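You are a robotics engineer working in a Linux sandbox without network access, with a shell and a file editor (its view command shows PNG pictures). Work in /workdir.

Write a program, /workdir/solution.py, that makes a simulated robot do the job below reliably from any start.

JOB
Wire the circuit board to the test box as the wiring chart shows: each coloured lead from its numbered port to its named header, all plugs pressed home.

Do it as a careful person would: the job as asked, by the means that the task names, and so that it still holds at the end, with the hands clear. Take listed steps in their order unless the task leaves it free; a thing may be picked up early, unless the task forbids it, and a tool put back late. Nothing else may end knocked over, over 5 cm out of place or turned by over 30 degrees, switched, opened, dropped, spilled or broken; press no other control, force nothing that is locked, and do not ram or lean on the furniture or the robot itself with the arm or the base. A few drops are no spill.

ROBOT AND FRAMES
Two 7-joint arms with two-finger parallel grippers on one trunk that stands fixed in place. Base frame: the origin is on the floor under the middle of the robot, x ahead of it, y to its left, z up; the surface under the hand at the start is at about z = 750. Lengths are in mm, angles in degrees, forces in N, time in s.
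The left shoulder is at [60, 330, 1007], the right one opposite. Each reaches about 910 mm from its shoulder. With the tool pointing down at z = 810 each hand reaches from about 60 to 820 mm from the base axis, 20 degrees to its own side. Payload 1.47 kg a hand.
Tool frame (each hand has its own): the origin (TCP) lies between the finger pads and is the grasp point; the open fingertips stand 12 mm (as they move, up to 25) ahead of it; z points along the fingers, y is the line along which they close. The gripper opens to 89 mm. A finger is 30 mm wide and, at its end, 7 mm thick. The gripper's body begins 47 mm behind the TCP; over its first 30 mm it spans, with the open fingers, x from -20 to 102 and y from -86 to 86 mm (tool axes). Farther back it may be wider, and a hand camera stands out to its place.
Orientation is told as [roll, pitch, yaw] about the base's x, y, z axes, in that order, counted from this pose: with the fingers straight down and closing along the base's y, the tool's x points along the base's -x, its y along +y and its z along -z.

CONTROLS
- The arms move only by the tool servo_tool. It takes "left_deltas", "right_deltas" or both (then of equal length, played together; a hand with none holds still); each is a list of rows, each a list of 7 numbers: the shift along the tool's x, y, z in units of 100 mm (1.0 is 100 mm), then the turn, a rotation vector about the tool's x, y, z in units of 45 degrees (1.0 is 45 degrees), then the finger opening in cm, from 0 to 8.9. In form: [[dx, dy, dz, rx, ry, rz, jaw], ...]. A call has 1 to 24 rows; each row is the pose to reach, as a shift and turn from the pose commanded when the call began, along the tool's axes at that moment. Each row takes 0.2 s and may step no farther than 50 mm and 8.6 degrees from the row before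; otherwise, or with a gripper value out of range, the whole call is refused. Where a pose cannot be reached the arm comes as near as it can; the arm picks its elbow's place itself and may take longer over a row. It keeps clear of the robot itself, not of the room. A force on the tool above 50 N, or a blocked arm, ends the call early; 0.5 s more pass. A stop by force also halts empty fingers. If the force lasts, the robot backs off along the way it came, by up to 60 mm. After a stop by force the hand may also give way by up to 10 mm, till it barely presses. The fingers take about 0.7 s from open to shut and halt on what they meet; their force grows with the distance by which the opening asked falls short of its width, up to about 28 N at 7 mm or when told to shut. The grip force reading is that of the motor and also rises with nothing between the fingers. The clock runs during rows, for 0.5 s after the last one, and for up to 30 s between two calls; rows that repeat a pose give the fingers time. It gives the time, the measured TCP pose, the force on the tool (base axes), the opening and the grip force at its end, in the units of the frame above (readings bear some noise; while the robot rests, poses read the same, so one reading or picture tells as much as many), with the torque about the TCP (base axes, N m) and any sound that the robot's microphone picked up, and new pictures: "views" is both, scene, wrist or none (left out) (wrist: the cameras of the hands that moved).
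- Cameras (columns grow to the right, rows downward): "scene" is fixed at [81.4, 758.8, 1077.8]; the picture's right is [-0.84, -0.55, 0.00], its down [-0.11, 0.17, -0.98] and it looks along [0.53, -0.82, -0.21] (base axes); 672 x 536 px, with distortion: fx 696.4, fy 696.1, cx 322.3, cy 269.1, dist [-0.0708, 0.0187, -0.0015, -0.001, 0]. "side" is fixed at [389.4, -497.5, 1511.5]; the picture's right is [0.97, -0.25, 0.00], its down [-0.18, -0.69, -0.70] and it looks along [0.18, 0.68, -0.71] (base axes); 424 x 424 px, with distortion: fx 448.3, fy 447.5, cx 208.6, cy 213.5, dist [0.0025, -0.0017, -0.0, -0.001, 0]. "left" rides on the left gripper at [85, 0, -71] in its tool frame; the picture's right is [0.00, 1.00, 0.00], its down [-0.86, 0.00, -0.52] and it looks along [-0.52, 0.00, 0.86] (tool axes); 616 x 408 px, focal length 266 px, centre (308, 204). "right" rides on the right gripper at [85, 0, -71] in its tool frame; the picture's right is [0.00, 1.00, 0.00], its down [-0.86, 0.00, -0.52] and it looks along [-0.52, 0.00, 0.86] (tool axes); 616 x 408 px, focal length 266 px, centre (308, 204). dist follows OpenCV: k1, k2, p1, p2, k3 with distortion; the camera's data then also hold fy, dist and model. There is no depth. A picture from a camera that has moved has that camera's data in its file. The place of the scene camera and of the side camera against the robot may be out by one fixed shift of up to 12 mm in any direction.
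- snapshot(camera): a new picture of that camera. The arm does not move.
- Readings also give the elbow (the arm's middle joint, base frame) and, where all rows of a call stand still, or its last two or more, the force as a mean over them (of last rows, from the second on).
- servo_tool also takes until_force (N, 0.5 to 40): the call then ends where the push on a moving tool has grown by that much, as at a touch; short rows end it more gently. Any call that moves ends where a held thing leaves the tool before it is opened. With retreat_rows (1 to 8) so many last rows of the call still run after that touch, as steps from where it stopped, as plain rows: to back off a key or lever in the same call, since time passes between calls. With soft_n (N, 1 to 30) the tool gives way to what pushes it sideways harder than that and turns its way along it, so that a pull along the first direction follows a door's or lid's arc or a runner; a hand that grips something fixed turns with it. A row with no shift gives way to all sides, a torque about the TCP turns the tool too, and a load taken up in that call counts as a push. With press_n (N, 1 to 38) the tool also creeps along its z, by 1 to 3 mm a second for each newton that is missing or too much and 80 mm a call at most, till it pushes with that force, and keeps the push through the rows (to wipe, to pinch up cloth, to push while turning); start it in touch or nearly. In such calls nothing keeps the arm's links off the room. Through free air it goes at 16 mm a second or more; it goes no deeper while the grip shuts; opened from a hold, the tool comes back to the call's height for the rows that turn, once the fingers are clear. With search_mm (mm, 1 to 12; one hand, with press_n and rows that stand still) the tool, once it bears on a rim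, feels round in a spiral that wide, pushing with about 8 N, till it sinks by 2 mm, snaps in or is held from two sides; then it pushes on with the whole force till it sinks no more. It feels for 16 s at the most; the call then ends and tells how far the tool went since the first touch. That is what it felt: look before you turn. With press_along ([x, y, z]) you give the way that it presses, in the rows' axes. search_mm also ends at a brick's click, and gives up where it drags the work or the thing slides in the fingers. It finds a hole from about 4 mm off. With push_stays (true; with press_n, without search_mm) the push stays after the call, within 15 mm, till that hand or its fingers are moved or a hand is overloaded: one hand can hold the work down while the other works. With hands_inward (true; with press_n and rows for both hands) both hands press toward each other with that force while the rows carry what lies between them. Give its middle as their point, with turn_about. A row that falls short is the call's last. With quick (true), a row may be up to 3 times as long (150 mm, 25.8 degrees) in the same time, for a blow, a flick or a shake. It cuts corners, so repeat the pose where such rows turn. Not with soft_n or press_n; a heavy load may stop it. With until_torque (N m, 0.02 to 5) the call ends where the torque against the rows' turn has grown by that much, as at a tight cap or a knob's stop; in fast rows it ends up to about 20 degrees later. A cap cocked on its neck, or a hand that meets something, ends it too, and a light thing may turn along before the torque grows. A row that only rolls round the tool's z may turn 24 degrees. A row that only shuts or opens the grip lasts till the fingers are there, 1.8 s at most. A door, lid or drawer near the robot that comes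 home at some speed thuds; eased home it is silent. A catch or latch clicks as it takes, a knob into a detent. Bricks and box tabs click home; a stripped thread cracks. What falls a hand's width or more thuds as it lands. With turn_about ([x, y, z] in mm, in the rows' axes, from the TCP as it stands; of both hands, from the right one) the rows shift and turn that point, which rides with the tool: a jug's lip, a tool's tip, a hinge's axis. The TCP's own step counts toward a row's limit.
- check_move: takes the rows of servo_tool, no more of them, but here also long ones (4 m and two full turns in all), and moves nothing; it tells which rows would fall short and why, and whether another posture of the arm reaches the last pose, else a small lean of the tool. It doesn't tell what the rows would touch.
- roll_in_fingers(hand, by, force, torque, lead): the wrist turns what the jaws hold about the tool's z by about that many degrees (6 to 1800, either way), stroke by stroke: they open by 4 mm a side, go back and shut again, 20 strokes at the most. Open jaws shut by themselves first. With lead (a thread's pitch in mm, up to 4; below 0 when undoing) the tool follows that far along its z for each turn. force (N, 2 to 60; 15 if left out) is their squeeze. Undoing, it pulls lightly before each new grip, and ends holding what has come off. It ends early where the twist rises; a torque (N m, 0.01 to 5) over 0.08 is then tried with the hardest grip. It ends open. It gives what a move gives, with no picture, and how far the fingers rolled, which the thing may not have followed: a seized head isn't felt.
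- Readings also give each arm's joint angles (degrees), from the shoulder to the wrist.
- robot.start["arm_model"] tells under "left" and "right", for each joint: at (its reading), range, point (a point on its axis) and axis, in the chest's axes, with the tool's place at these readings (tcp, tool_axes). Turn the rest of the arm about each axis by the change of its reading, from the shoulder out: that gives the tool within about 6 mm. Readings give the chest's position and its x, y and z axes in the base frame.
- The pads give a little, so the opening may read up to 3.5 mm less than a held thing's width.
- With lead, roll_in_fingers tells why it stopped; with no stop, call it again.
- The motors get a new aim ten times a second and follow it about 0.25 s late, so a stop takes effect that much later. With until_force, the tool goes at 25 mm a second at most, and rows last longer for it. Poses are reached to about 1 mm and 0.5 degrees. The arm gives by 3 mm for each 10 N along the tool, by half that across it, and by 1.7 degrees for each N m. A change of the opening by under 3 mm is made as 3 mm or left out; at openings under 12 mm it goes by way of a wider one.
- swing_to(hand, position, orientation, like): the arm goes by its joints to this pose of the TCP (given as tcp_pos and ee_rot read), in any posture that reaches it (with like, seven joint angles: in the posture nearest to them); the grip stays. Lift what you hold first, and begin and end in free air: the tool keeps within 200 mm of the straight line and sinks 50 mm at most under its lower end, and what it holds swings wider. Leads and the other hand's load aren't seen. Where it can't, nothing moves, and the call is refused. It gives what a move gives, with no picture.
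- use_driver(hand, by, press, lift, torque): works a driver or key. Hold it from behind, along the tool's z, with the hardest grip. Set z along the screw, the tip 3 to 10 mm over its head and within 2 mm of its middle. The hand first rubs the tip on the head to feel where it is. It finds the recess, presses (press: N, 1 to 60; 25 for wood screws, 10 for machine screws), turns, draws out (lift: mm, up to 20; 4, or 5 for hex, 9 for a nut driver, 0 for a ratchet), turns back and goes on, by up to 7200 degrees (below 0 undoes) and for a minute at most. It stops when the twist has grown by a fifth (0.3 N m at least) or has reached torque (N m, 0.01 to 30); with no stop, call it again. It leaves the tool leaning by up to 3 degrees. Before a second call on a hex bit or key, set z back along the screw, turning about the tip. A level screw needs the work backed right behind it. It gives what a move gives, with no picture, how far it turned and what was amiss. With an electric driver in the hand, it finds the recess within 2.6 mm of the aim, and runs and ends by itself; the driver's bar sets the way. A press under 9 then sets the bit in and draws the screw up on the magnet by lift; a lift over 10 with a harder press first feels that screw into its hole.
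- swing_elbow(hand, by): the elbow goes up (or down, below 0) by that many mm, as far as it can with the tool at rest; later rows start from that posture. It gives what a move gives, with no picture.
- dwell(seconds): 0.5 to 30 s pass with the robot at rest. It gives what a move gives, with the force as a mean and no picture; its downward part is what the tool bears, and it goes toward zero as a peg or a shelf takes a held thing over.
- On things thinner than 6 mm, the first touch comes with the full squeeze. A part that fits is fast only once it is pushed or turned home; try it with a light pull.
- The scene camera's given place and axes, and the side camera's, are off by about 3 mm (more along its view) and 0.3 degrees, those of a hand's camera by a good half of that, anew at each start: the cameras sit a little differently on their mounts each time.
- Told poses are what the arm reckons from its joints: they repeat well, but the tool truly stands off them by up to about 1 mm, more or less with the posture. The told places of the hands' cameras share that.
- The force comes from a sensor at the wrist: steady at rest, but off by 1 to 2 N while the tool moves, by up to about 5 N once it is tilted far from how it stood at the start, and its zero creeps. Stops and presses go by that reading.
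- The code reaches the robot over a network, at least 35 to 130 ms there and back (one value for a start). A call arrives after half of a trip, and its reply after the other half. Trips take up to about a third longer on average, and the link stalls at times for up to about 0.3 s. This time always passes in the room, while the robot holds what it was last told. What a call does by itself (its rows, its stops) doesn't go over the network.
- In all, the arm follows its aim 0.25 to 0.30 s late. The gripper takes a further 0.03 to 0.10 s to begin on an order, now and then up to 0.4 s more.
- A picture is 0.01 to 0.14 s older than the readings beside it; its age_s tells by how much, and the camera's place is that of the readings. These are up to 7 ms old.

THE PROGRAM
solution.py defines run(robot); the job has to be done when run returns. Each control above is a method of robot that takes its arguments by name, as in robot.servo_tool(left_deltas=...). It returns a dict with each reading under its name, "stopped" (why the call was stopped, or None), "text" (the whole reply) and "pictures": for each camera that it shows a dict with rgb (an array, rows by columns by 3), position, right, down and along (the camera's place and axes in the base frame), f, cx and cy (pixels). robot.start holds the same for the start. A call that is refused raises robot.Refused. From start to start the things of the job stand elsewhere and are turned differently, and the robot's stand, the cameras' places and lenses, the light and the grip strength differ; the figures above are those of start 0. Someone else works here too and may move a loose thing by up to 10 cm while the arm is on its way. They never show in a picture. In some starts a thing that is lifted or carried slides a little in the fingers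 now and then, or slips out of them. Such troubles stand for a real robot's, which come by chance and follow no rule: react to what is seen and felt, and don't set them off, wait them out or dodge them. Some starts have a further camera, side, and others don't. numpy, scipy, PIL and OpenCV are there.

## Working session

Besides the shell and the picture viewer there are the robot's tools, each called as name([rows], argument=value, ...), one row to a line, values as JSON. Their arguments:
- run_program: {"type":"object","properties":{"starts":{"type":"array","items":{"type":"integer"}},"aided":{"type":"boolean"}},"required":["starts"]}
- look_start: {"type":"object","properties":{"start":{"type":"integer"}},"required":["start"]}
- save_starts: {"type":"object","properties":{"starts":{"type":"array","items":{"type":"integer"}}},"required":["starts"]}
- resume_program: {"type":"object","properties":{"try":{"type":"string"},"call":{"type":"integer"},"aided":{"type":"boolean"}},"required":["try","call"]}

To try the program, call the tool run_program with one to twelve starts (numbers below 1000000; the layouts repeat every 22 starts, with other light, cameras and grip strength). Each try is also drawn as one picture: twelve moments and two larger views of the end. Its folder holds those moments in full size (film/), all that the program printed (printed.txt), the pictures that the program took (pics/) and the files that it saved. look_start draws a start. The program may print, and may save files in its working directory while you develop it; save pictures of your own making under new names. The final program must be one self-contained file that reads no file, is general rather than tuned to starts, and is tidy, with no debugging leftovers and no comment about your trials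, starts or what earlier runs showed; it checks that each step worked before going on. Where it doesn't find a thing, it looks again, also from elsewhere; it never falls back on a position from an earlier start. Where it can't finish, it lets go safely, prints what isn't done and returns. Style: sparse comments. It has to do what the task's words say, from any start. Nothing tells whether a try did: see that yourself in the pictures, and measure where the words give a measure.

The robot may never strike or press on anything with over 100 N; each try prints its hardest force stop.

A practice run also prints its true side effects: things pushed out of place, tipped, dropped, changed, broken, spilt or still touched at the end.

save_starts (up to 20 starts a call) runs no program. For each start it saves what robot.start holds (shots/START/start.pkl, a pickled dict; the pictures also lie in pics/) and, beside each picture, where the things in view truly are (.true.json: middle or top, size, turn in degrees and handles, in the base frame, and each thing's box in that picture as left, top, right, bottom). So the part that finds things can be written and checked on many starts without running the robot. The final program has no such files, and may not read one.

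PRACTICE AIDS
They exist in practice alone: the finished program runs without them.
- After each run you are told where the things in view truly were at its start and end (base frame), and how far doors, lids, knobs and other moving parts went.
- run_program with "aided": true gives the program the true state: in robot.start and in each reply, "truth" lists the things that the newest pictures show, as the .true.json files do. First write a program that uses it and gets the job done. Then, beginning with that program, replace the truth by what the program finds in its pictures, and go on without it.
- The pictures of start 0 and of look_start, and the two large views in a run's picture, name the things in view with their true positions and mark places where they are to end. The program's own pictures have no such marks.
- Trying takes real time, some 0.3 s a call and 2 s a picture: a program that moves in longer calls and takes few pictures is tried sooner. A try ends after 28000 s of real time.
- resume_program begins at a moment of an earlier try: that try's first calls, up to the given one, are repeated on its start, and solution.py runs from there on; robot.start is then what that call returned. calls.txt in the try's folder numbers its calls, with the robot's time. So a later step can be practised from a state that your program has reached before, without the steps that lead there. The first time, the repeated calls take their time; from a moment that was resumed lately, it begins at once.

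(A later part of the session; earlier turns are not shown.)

```bash
cd /workdir && ls && wc -l src/*.py solution.py && cat build.py && cat lg.py
```

```text
ba.pkl
build.py
dev.py
ed.py
hv.py
lg.py
lib.py
mont.py
old
pics
pv.py
runs
shots
sol_dev_backup.py
solution.py
spy.py
src
src_ctx3
src_ctx4
start0
t1.py
t10.py
t11.py
t12.py
t13.py
t14.py
t15.py
t2.py
t20.py
t21.py
t3.py
t4.py
t5.py
t6.py
t7.py
t8.py
t9.py
v
x1.py
x2.py
x3.py
x4.py
   176 src/a_core.py
   212 src/b_calib.py
   164 src/c_rig.py
   151 src/d_colour.py
   514 src/e_scene.py
   545 src/f_plan.py
   500 src/g_act.py
  2332 solution.py
  4594 total
import glob,sys,re
def source(extra=(),final=False):
    s='\n\n'.join(open(f).read().rstrip('\n')+'\n' for f in sorted(glob.glob('/workdir/src/*.py'))+list(extra))
    if final: return ''.join(l for l in s.splitlines(True) if not l.rstrip().endswith('# dev'))
    return s+'\n\n'+open('/workdir/spy.py').read()
if __name__=='__main__':
    a=sys.argv[1:]
    open('/workdir/solution.py','w').write(source([x for x in a if x!='final'],'final' in a))
import sys,re,glob,os
def lines(f):
    for l in open(f+'/log.txt'):
        l=l.rstrip();m=re.match(r'\[(\d+) t=(\d+).*?\] (.*)',l,re.S)
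        yield (m.group(1),re.sub(r'\s+',' ',m.group(3)).strip().replace('[ ','[').replace(' ]',']')) if m else ('',l)
def rn(a):
    if '.' not in a: return sorted(glob.glob(f'/workdir/runs/{int(a):03d}_*'),key=lambda f:int(f.split('start')[1].split('_')[0]))
    n,s=a.split('.');return glob.glob(f'/workdir/runs/{int(n):03d}_start{s}')
QUIET=('go None','seated?','carry None','down None','let go None','shares','in None')
if __name__=='__main__':
  A=[a for a in sys.argv[1:] if a[0]!='-'];O=dict((a[1:2],a[2:]) for a in sys.argv[1:] if a[0]=='-')
  lo,hi=map(int,O['r'].split(':')) if 'r' in O else (0,1e9)
  for f in [f for a in A for f in rn(a)]:
    print('==',os.path.basename(f));np_=0
    for n,b in lines(f):
        if n and not lo<=int(n)<=hi: continue
        if 'g' in O:
            if re.search(O['g'],b): print(n,b[:int(O.get('w',150))])
            continue
        if b.startswith('probe'):
            np_+=1
            if np_>int(O.get('p',2)) and 'SNAP' not in b: continue
        else: np_=0
        if 'a' not in O and b.startswith(QUIET): continue
        print(n,b[:int(O.get('w',150))])
```

```bash
cd /workdir && cat src/g_act.py
```

```text
# Camera places for a survey of the left half (x, y, z, pitch, roll); the right half mirrors them.
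SURVEYS = (((70, 125, 300, 18, 10), (-170, 130, 270, 42, 10), (-20, 250, 300, 25, 22), (210, 140, 300, 3, 8)),
           ((20, 130, 290, 25, 6), (-140, 200, 280, 36, 18), (150, 240, 290, 12, 24), (225, 105, 290, -3, 2)))
# Where the nose feels for the mouth, round the place that the cameras give (tool x and y).
PROBES = ((0, 0), (1.8, 0), (-1.8, 0), (0, 1.7), (0, -1.7), (1.8, 1.7), (-1.8, -1.7), (1.8, -1.7), (-1.8, 1.7),
          (3.6, 0), (-3.6, 0))
IDLE_JAW = 32
MAX_STEPS = 60


class Setback(Exception):
    pass


@dataclass
class Load:
    hand: str
    plug: Plug
    grip: Grips
    hang: np.ndarray


class Job:
    def __init__(self, robot):
        self.robot, self.rig = robot, Rig(robot)
        self.pressed, self.seated, self.setbacks = set(), [], Setbacks()
        self.scene = self.planner = self.load = None

    def look(self, hand):
        view = self.rig.view(hand)
        view.share = self.rig.calibration.register(view)
        return view

    def as_told(self, view, pose):
        """The pose to ask for so that the hand that took this view truly gets to the given one."""
        return chain(self.rig.pose(view.hand), chain(inverse(view.tool), pose))

    def rest(self, hand):
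        """A pose beside the bench with the arm well forward, away from its shoulder's dead point."""
        for outward in range(0, 90, 5):
            p = self.rig.arms[hand].points[0] + turn(UP, SIDE[hand] * outward) @ [560, 0, 60]
            pose = self.rig.calibration.to_fixture(p, tool_pose(180))
            if SIDE[hand] * pose[0][1] > 470:
                break
        return pose

    def go(self, goals, **options):
        """Move empty hands through their stops."""
        stopped = self.rig.play({hand: self.rig.route(hand, stops) for hand, stops in goals.items()}, **options)
        log('go', stopped, *[f'{h[0]} {self.rig.pose(h)[0] - s[-1][0]} {np.degrees(self.rig.angles(h)).round()}' for h, s in goals.items()])  # dev
        return not stopped and all(self.is_at(hand, stops[-1]) for hand, stops in goals.items())

    def is_at(self, hand, pose, within=4):
        p, R = self.rig.pose(hand)
        return norm(p - pose[0]) < within and np.degrees(norm(rotvec(R.T @ pose[1]))) < within

    def way(self, hand, goal):
        """Stops that take an empty hand over the cords to its goal."""
        here = self.rig.pose(hand)
        height = max(self.scene.top(here[0], goal[0]) + 45 if self.scene else 0, 170)
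        raised = [(p + unit(UP - R[:, 2]) * (height - p[2]), R) for p, R in (here, goal) if p[2] < height - 15]
        return raised + [goal]

    def park(self, *hands):
        self.go({hand: self.way(hand, self.rest(hand)) for hand in hands})
        for hand in hands:
            if self.rig.is_twisted(hand) or not self.is_at(hand, self.rest(hand), 10):
                log('untwist', hand, np.degrees(self.rig.angles(hand)))  # dev
                with contextlib.suppress(self.robot.Refused):
                    self.rig.untwist(hand, self.rest(hand))

    def find_fixture(self):
        rig = self.rig
        rig.calibration = Calibration()
        views = [rig.view(hand) for hand in HANDS]
        rig.jaw = dict.fromkeys(HANDS, IDLE_JAW)
        middle = np.clip(np.mean([rig.pose(hand)[0][1] for hand in HANDS]), -250, 250)
        for x, y, spread in ((420, middle, 190), (480, 0, 300), (380, 250, 200), (380, -250, 200)):
            self.go({hand: [(np.array([x, y + SIDE[hand] * spread, 1060]), tool_pose(180, 38))] for hand in HANDS},
                    hold=1, look=True)
            views = [rig.view(hand) for hand in HANDS] + views[:2]
            calibration = calibrate(views)
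            if calibration:
                rig.calibration = calibration
                return True
        return False

    def station(self, hand, side, x, y, z, pitch, roll):
        """The pose nearest to a survey station on this side that the arm reaches, or None."""
        place = np.array([x, side * y, z])
        outward = unit((place - self.rig.calibration.to_fixture(self.rig.arms[hand].points[0])[0]) * [1, 1, 0])
        changes = list(itertools.product((0, -30, 30, -60, 60), (0, -7, 7)))
        poses = [camera_at(place + outward * shift, turn(EX, -side * roll) @ tool_pose(180, pitch + lean))
                 for shift, lean in changes]
        cost = self.rig.reach_cost(hand, *map(np.array, zip(*poses))) * 0.5 + np.abs(changes) @ [0.04, 0.15]
        return poses[cost.argmin()] if np.isfinite(cost.min()) else None

    def survey(self, stations):
        """Look at the whole bench afresh; tells whether the fixture was where it is believed to be."""
        rig, views, spare = self.rig, [], []
        rig.jaw = dict.fromkeys(HANDS, IDLE_JAW)
        for station in stations:
            goals = {hand: self.station(hand, SIDE[hand], *station) for hand in HANDS}
            spare += [(OTHER[hand], self.station(OTHER[hand], SIDE[hand], *station)) for hand in HANDS if not goals[hand]]
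            if any(goals.values()):
                self.go({hand: self.way(hand, goals[hand] or self.rest(hand)) for hand in HANDS}, hold=1, look=True)
                views += [self.look(hand) for hand in HANDS if goals[hand]]
        for hand, pose in spare:
            if pose:
                self.go({hand: [pose], OTHER[hand]: [self.rest(OTHER[hand])]}, hold=1, look=True)
                views.append(self.look(hand))
        twisted = list(filter(rig.is_twisted, HANDS))
        if twisted:
            self.park(*twisted)
        log('shares', np.array([v.share for v in views]))  # dev
        if sum(view.share > 0.3 for view in views) < 3:
            return False
        self.scene = self.planner = None
        self.scene = Scene(views, self.seated, self.pressed)
        self.seated = [plug.socket for plug in self.scene.plugs if plug.socket]
        self.planner = Planner(rig, self.scene, self.setbacks)
        log('survey', [len(self.scene.lead(c)) for c in range(6)], len(self.seated), [s.name for s in self.pressed if s not in self.seated])  # dev
        keep('scene', dict(views=views, state=rig.calibration.state, plugs=self.scene.plugs, cords=self.scene.cords))  # dev
        return True

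    def carry(self, *stops, force=7.0, tries=3):
        """Move the load; where its cord snags, ease off and try again from higher up."""
        rig, hand = self.rig, self.load.hand
        for attempt in range(tries):
            start = rig.pose(hand)
            stopped = rig.move(hand, *stops, until_force=force + 2.5 * attempt)
            log('carry', stopped, rig.pose(hand)[0] - stops[-1][0], rig.force(hand), rig.opening(hand), np.degrees(rig.angles(hand)).round())  # dev
            if not stopped and self.is_at(hand, stops[-1], 8):
                return
            if rig.opening(hand) < self.load.grip.width[0] - 4 or attempt == tries - 1:
                break
            p, R = rig.pose(hand)
            if stopped:
                slack = p + unit(start[0] - p) * min(25, norm(start[0] - p))
                stops = (slack, R), (slack + UP * 25, R), stops[-1]
            else:
                with contextlib.suppress(self.robot.Refused):
                    rig.reading = self.robot.swing_elbow(hand=hand, by=150)
                stops = stops[-1:]
        raise Setback('the lead could not be carried')

    def transport(self, goal):
        """Carry the load over the other cords, as high as its own allows."""
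        here, plug = self.rig.pose(self.load.hand), self.load.plug
        anchor, height = self.planner.anchor(plug), self.scene.top(here[0], goal[0], plug.colour) + 65
        stops = []
        for p, R in (here, goal) if norm(here[0] - goal[0]) > 30 else ():
            if p[2] < height - 15:
                raised = p + unit(UP - 0.5 * R[:, 2]) * (height - p[2])
                while norm(raised - anchor) > CORD_REACH and norm(raised - p) > 30:
                    raised += (p - raised) * 0.1
                stops.append((raised, R))
        self.carry(*stops, goal)

    def approach(self, step, opening):
        hand = step.hand
        self.rig.jaw[hand] = opening
        if not self.go({hand: self.way(hand, shifted(step.pose, -UP * 70)), OTHER[hand]: [self.rest(OTHER[hand])]},
                       hold=2, look=True):
            raise Setback('the hand did not get there')
        return self.look(hand)

    def descend(self, hand, goal, force):
        """Bring the open fingers in; gives how far short they stay (tool axes)."""
        self.rig.move(hand, shifted(goal, -UP * 40))
        stopped = self.rig.move(hand, goal, until_force=force)
        short = (goal[0] - self.rig.pose(hand)[0]) @ goal[1]
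        log('  down', stopped, short, self.rig.force(hand))  # dev
        return short

    def lift(self, height):
        p, R = self.rig.pose(self.load.hand)
        self.carry((p + unit(UP - R[:, 2]) * height, R))

    def pick(self, pick):
        """Look again from close by and take the plug."""
        rig, hand, plug = self.rig, pick.hand, pick.plug
        view = self.approach(pick, pick.opening)
        near = Patches([view], plug.colour, plug.pos)
        fit = near.rate(plug.pos[None], plug.axes[None])[1][0] if near.count else 0
        pos, axes, _ = Patches(self.scene.views + [view] * 2, plug.colour, plug.pos).polish(
            plug.pos[None], plug.axes[None], (1.6, 1.2, 1.2, 0.8))
        log('  near', view.share, 'fit', fit, plug.fit, (pos[0] - plug.pos) @ plug.axes, np.degrees(rotvec(plug.axes.T @ axes[0])))  # dev
        keep('near', dict(views=[view], plug=plug))  # dev
        if fit < (-0.3 if plug.colour == WHITE else 0.2):
            raise Setback('the plug has moved')
        short = self.descend(hand, self.as_told(view, chain((pos[0], axes[0]), pick.grip.single())), 6.0)
        grip = Grips(plug.colour, *shifted(pick.grip.single(), -short))
        if grip.area[0] < 30:
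            raise Setback('something lies under the fingers')
        rig.move(hand, jaw=0, hold=2)
        log('  shut', rig.opening(hand), grip.width, grip.area, rig.force(hand), rig.reading['stopped'])  # dev
        if not -3.5 < rig.opening(hand) - grip.width[0] < 4.5:
            raise Setback('the fingers missed the plug')
        self.load = Load(hand, plug, grip, self.planner.hang(plug, pick.pose[1]))
        self.lift(35)

    def tug(self, tug):
        """Take a lead by its cord and lay its end out in the open."""
        rig, hand = self.rig, tug.hand
        view = self.approach(tug, Planner.CORD_OPENING)
        self.descend(hand, self.as_told(view, shifted(tug.pose, UP * 3)), 3.0)
        rig.move(hand, jaw=0, hold=2, look=True)
        log('  cord', rig.opening(hand), rig.force(hand))  # dev
        if rig.opening(hand) < 0.3:
            raise Setback('the fingers missed the cord')
        self.load = Load(hand, tug.plug, tug.grip, -EX)
        self.lift(60)
        self.lay_down()

    def lay_down(self):
        """Put the load on free ground, or as near to it as its cord allows."""
        hand, grip = self.load.hand, self.load.grip
        pose = self.planner.laying(hand, self.load.plug, grip)
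        log('lay down', pose and pose[0])  # dev
        with contextlib.suppress(Setback):
            if pose:
                self.transport((pose[0] + UP * 25, pose[1]))
                self.carry(pose, force=4.0, tries=1)
        p, R = self.rig.pose(hand)
        if p[2] > 90:
            self.rig.move(hand, (np.array([max(p[0], -60), p[1], 80]), R), until_force=4.0)
        self.let_go(hand, self.rig.opening(hand) + 14)

    def measure(self, views):
        """Find the load in these views, the first being the holder's, and renew its grip."""
        tool, grip = views[0].tool, self.load.grip
        expected = chain(tool, inverse(grip.single()))
        slack = self.rig.opening(views[0].hand) - grip.width[0]
        if slack < -4:
            raise Setback('the plug has slipped out')
        plug = fit_held(views, grip.colour, expected, tool, abs(slack) < 0.7)
        log('  held', np.array([v.share for v in views]), slack, 'fit', plug.fit, plug.gain, (plug.pos - expected[0]) @ tool[1], np.degrees(rotvec(plug.axes @ expected[1].T)) @ tool[1])  # dev
        keep('held', dict(views=views, plug=plug, expected=expected, snug=abs(slack) < 0.7))  # dev
        self.load.grip = Grips(grip.colour, *chain(inverse(plug.pose), tool))
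        return plug

    def hand_over(self, to_seat):
        """Let the other hand take the plug; where it can't, the load stays as it is, measured anew."""
        rig, load = self.rig, self.load
        hand, taker = load.hand, OTHER[load.hand]
        plan = self.planner.handover(hand, load.plug, load.grip, to_seat)
        if not plan:
            raise Setback('the other hand cannot take the plug')
        log('handover', plan.cost, plan.plug[0], plan.plug[1][:, 2], 'entry', plan.entry, 'area', plan.grip.area, plan.grip.angle(), plan.grip.width)  # dev
        self.transport(chain(plan.plug, load.grip.single()))
        rig.jaw[taker] = Planner.TAKE_OPENING
        goal = chain(plan.plug, plan.grip.single())
        if not self.go({taker: [shifted(goal, plan.entry - UP * back) for back in (110, 35)], hand: [rig.pose(hand)]},
                       hold=1, look=True):
            raise Setback('the hands did not meet')
        views = [self.look(hand), self.look(taker)]
        seen = self.measure(views)
        takes = [(grip.area[0] - between(seen.axes @ grip.axes[0, :, 2], goal[1][:, 2]) * 3 - cost * 60, grip)
                 for grip, entry, cost in self.planner.takes(load.grip, to_seat) if (entry == plan.entry).all()
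                 and between(grip.axes[0, :, 0], plan.grip.axes[0, :, 0]) < 15]
        if takes:
            grip = max(takes, key=lambda take: take[0])[1]
            if self.take(taker, self.as_told(views[1], chain(seen.pose, grip.single())), plan.entry, grip):
                self.let_go(hand, load.grip.width[0] + 16)
                self.load = Load(taker, load.plug, grip, -EX * np.sign(plan.entry[0]))
                self.park(hand)
                return
        self.let_go(taker, Planner.TAKE_OPENING)
        self.park(taker)

    def take(self, hand, goal, entry, grip):
        rig = self.rig
        rig.move(hand, shifted(goal, entry))
        stopped = rig.move(hand, goal, until_force=5.0, hold=1)
        log('  in', stopped, (goal[0] - rig.pose(hand)[0]) @ goal[1], grip.area)  # dev
        if not self.is_at(hand, goal, 3):
            return False
        if not self.is_at(hand, goal, 0.8):
            rig.move(hand, goal, until_force=3.0, hold=1)
        rig.move(hand, jaw=0, hold=3)
        log('  took', rig.opening(hand), grip.width, rig.force(hand), rig.reading['stopped'])  # dev
        return -2.5 < rig.opening(hand) - grip.width[0] < 4.5

    def watch_poses(self, hand, place):
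        """Places, best first, from which this hand's camera sees a held plug's lean, clear of the other hand."""
        other = self.rig.pose(OTHER[hand])
        side = self.rig.calibration.axes()[1] * SIDE[hand]
        poses, cost = [], []
        for bearing, tilt, distance, twist in itertools.product(range(-20, 81, 20), (45, 60), (170, 230, 320), (90, 0, -90)):
            z = turn(UP, SIDE[hand] * bearing) @ turn(np.cross(UP, side), tilt) @ -UP
            poses.append((place - z * distance, frame(np.cross(z, UP), z) @ turn(UP, twist)))
            cost.append(distance / 100 + (twist == 0) * 0.5 + 3 * max(0, 0.65 - abs(z @ other[1][:, 1])) - tilt / 60
                        + max(0, bearing - 30) / 60)
        p, R = (np.array(a) for a in zip(*poses))
        cloud = carried(hand_cloud(IDLE_JAW)[::3], (p, R))
        gap = box_distance(carried(cloud.reshape(-1, 3), inverse(other)), gripper_boxes(30)[8:]).reshape(len(p), -1).min(1)
        cost = np.where((gap < 50) | (GROUND.room(cloud, (4,))[:, 0] < 50), np.inf, cost) + self.rig.reach_cost(hand, p, R)
        cords = self.scene.cords_near(place, 400)[0]
        cost += np.sqrt(cords_within(cords, (p + R[:, :, 2] * 40, R), IDLE_JAW)) * 0.5
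        cost += norm(rotvec(R @ self.rig.pose(hand)[1].T)) * 0.3
        best = []
        while len(best) < 2 and np.isfinite(cost.min()):
            best.append(poses[cost.argmin()])
            cost += 1.5 * (np.abs(R[:, :, 1] @ best[0][1][:, 1]) < 0.7)
            cost[between(R[:, :, 2], best[0][1][:, 2]) < 30] = np.inf
        return best

    def watch(self, hand, poses):
        views = []
        self.rig.jaw[hand] = IDLE_JAW
        for pose in poses:
            stops = [pose] if norm(self.rig.pose(hand)[0] - pose[0]) < 30 else self.way(hand, pose)
            self.go({hand: stops, OTHER[hand]: [self.rig.pose(OTHER[hand])]}, hold=1, look=True)
            views.append(self.look(hand))
        return views

    def insert(self, target):
        """Bring the load over its socket, measure it there and press it home."""
        load, blocked = self.load, False
        hand, watcher = load.hand, OTHER[load.hand]
        log('seat', hand, target.socket.name, 'tool', chain(target.pose, load.grip.single())[1][:, ::2].T.round(2).tolist())  # dev
        for attempt in range(4):
            self.transport(chain((target.pos + UP * (NOSE + 20), target.axes), load.grip.single()))
            poses = self.watch_poses(watcher, target.socket.mouth + UP * 20)
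            views = self.watch(watcher, poses[:2 if attempt else 1])
            views.insert(0, self.look(hand))
            before = load.grip
            self.measure(views)
            cost = self.planner.seat_cost(hand, load.plug, load.grip, target, load.hang, least_area=45)[0]
            log('  area', load.grip.area, 'angle', load.grip.angle(), 'cost', cost)  # dev
            if not np.isfinite(cost):
                break
            if between(before.axes[0, :, 2], load.grip.axes[0, :, 2]) > 12 and attempt < 3:
                continue
            goal = self.as_told(views[0], chain(target.pose, load.grip.single()))
            if attempt:
                self.sweep(goal, target, blocked)
            outcome = self.press(goal, PROBES if attempt else PROBES[:7])
            blocked = outcome == 'blocked'
            if outcome == 'home':
                self.pressed.add(target.socket)
                self.seated.append(target.socket)
                self.let_go(hand, load.grip.width[0] + 7)
                return
        self.park(watcher)

    def sweep(self, goal, target, blocked):
        """Wipe the nose across the socket's mouth where a cord lies over it."""
        cords = self.scene.cords_near(target.socket.mouth, 30)[0] - target.socket.mouth
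        cords = cords[(norm(cords[:, :2]) < 18) & (cords[:, 2] > -2)]
        if len(cords) < 3 and not blocked:
            return
        across = target.axes[:, 0]
        if len(cords) >= 3:
            across = np.r_[np.linalg.eigh(np.cov(cords[:, :2].T))[1][:, 0], 0]
            across *= np.sign(cords.mean(0) @ across) or 1
        p, R = goal
        log('  sweep', across)  # dev
        for side, height in ((-16, 12), (-16, 2.2), (16, 2.2), (0, 2.2)):
            self.rig.move(self.load.hand, (p + across * side + UP * (NOSE + height), R), until_force=4.0)

    def press(self, goal, probes):
        """Feel the nose into the mouth and push it home; gives 'home', 'blocked' or 'missed'."""
        rig, hand, (p, R) = self.rig, self.load.hand, goal
        sideways = frame(R[:, 1], UP)[:, :2]
        for offset in probes:
            spot = p + sideways @ offset
            rig.move(hand, (spot + UP * (NOSE + 3), R), step=15, hold=2)
            if not self.is_at(hand, (spot + UP * (NOSE + 3), R), 0.9):
                rig.move(hand, (spot + UP * (NOSE + 3), R), step=15, hold=1)
            free = rig.force(hand)
            rig.move(hand, (spot + UP * 3, R), step=1.5, until_force=3.0)
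            self.trail = []  # dev
            home = self.push(goal, free)
            height = rig.pose(hand)[0][2] - p[2]
            log('  probe', offset, (rig.pose(hand)[0] - p)[:2] @ sideways[:2], *self.trail, f'{height:.1f}', free, rig.opening(hand))  # dev
            for _ in range(4):
                if (rig.force(hand) - free)[2] > 3:
                    rig.bear(hand, R, free + UP)
            if home:
                return 'home'
            rig.move(hand, (np.r_[rig.pose(hand)[0][:2], max(p[2] + NOSE, rig.pose(hand)[0][2]) + 3], R))
            if not NOSE - 2.5 < height < NOSE + 2:
                return 'blocked' if height > NOSE else 'missed'
        return 'missed'

    def push(self, goal, free):
        """Push harder for as long as the plug sinks; tells whether it snapped home."""
        rig, hand, (p, R) = self.rig, self.load.hand, goal
        lowest, stalled = rig.pose(hand)[0][2], 0
        self.trail.append(f'{lowest - p[2]:.1f}')  # dev
        for force in range(7, 30, 4):
            rig.bear(hand, R, free + UP * force)
            level = rig.pose(hand)[0][2]
            self.trail.append(f'{level - p[2]:.1f}@{(rig.force(hand) - free)[2]:.0f}/{norm((rig.force(hand) - free)[:2]):.0f}' + 'SNAP' * rig.heard('snap'))  # dev
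            if rig.heard('snap', 'click'):
                rig.bear(hand, R, free + UP * max(force, 18))
                return True
            lowest, stalled = (level, 0) if level < lowest - 0.3 else (lowest, stalled + 1)
            if stalled == 2 or level < p[2] - 3.5:
                break
        return False

    def let_go(self, hand, opening):
        """Open the fingers and draw them out above the cords, stepping away from any that hold them."""
        rig = self.rig
        rig.move(hand, jaw=opening, hold=2)
        if self.load and self.load.hand == hand:
            self.load = None
        free, (p, R) = rig.force(hand), shifted(rig.pose(hand), -UP * 70)
        stops = [(p, R), (p + unit(UP - R[:, 2]) * max(70, 170 - p[2]), R)]
        for way in (EX, -EX, EY, -EY, EX, -EX):
            stopped = rig.move(hand, *stops, until_force=4.0)
            log('  let go', stopped, rig.force(hand) - free, rig.pose(hand)[0])  # dev
            if not stopped:
                rig.move(hand, jaw=max(opening, IDLE_JAW), look=True)  # dev
                return
            here, pull = rig.pose(hand), (rig.force(hand) - free) @ R * [1, 1, 0]
            if 'force' in stopped:
                aside = R @ unit(pull + way) * 22
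                back = shifted(here, UP * min(10, norm(here[0] - p - R[:, 2] * 70)))
                rig.move(hand, back, (back[0] + aside, R), until_force=4.0)
                stops = [(stop + aside, R) for stop, _ in stops]
            if (stops[0][0] - here[0]) @ R[:, 2] > 0:
                stops = stops[-1:]

    def deliver(self, way):
        """Hand the load over as often as its grip calls for, and seat it."""
        for _ in range(5):
            load = self.load
            costs = self.planner.ways(load.hand, load.plug, load.grip, load.hang)
            way = min(costs, key=lambda name: costs[name][0] - 2 * (name == way) + 6 * (name == 'shift' != way))
            log('way', way, {k: round(float(v[0]), 1) for k, v in costs.items()})  # dev
            if way == 'shift':
                break
            if way == 'direct':
                grip = load.grip
                self.insert(self.planner.seats(load.hand, load.plug, load.grip, load.hang)[0].plug)
                if not self.load:
                    return
                if norm(load.grip.pos - grip.pos)[0] < 4:
                    break
            else:
                self.hand_over(way == 'pass')
            way = None
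        raise Setback('the plug was not seated')

    def recover(self):
        """Leave both hands empty and clear."""
        rig = self.rig
        holder = self.load and self.load.hand
        for hand in HANDS:
            if hand != holder and not self.is_at(hand, self.rest(hand), 20):
                self.let_go(hand, max(rig.opening(hand) + 10, 20))
                if holder:
                    self.park(hand)
        if holder and rig.opening(holder) > 0.3:
            self.lay_down()
        elif holder:
            self.let_go(holder, IDLE_JAW)

    def perform(self, step):
        try:
            if isinstance(step, Tug):
                self.tug(step)
            else:
                self.pick(step)
                self.deliver(step.way)
                return
        except (Setback, self.robot.Refused) as reason:
            log('SETBACK', reason)  # dev
            self.recover()
        self.setbacks.picks.append(step)

    def work(self):
        lost, idle = True, 0
        for count in range(MAX_STEPS):
            if lost and not self.find_fixture():
                return
            lost = not self.survey(SURVEYS[count % 2])
            if lost:
                continue
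            if len(self.seated) == len(SOCKETS):
                return
            step = self.planner.best()
            log('STEP', count, describe(step), np.sort([o.cost for o in self.planner.options])[:8])  # dev
            idle = 0 if step else idle + 1
            if idle > 3:
                return
            if step:
                self.perform(step)


def run(robot):
    job = Job(robot)
    job.work()
    job.park(*HANDS)
    missing = [f'{COLOURS[socket.colour]} plug in {socket.name}' for socket in SOCKETS if socket not in job.seated]
    print('Not done: ' + ', '.join(missing) if missing else 'All six leads are wired and pressed home.')
```

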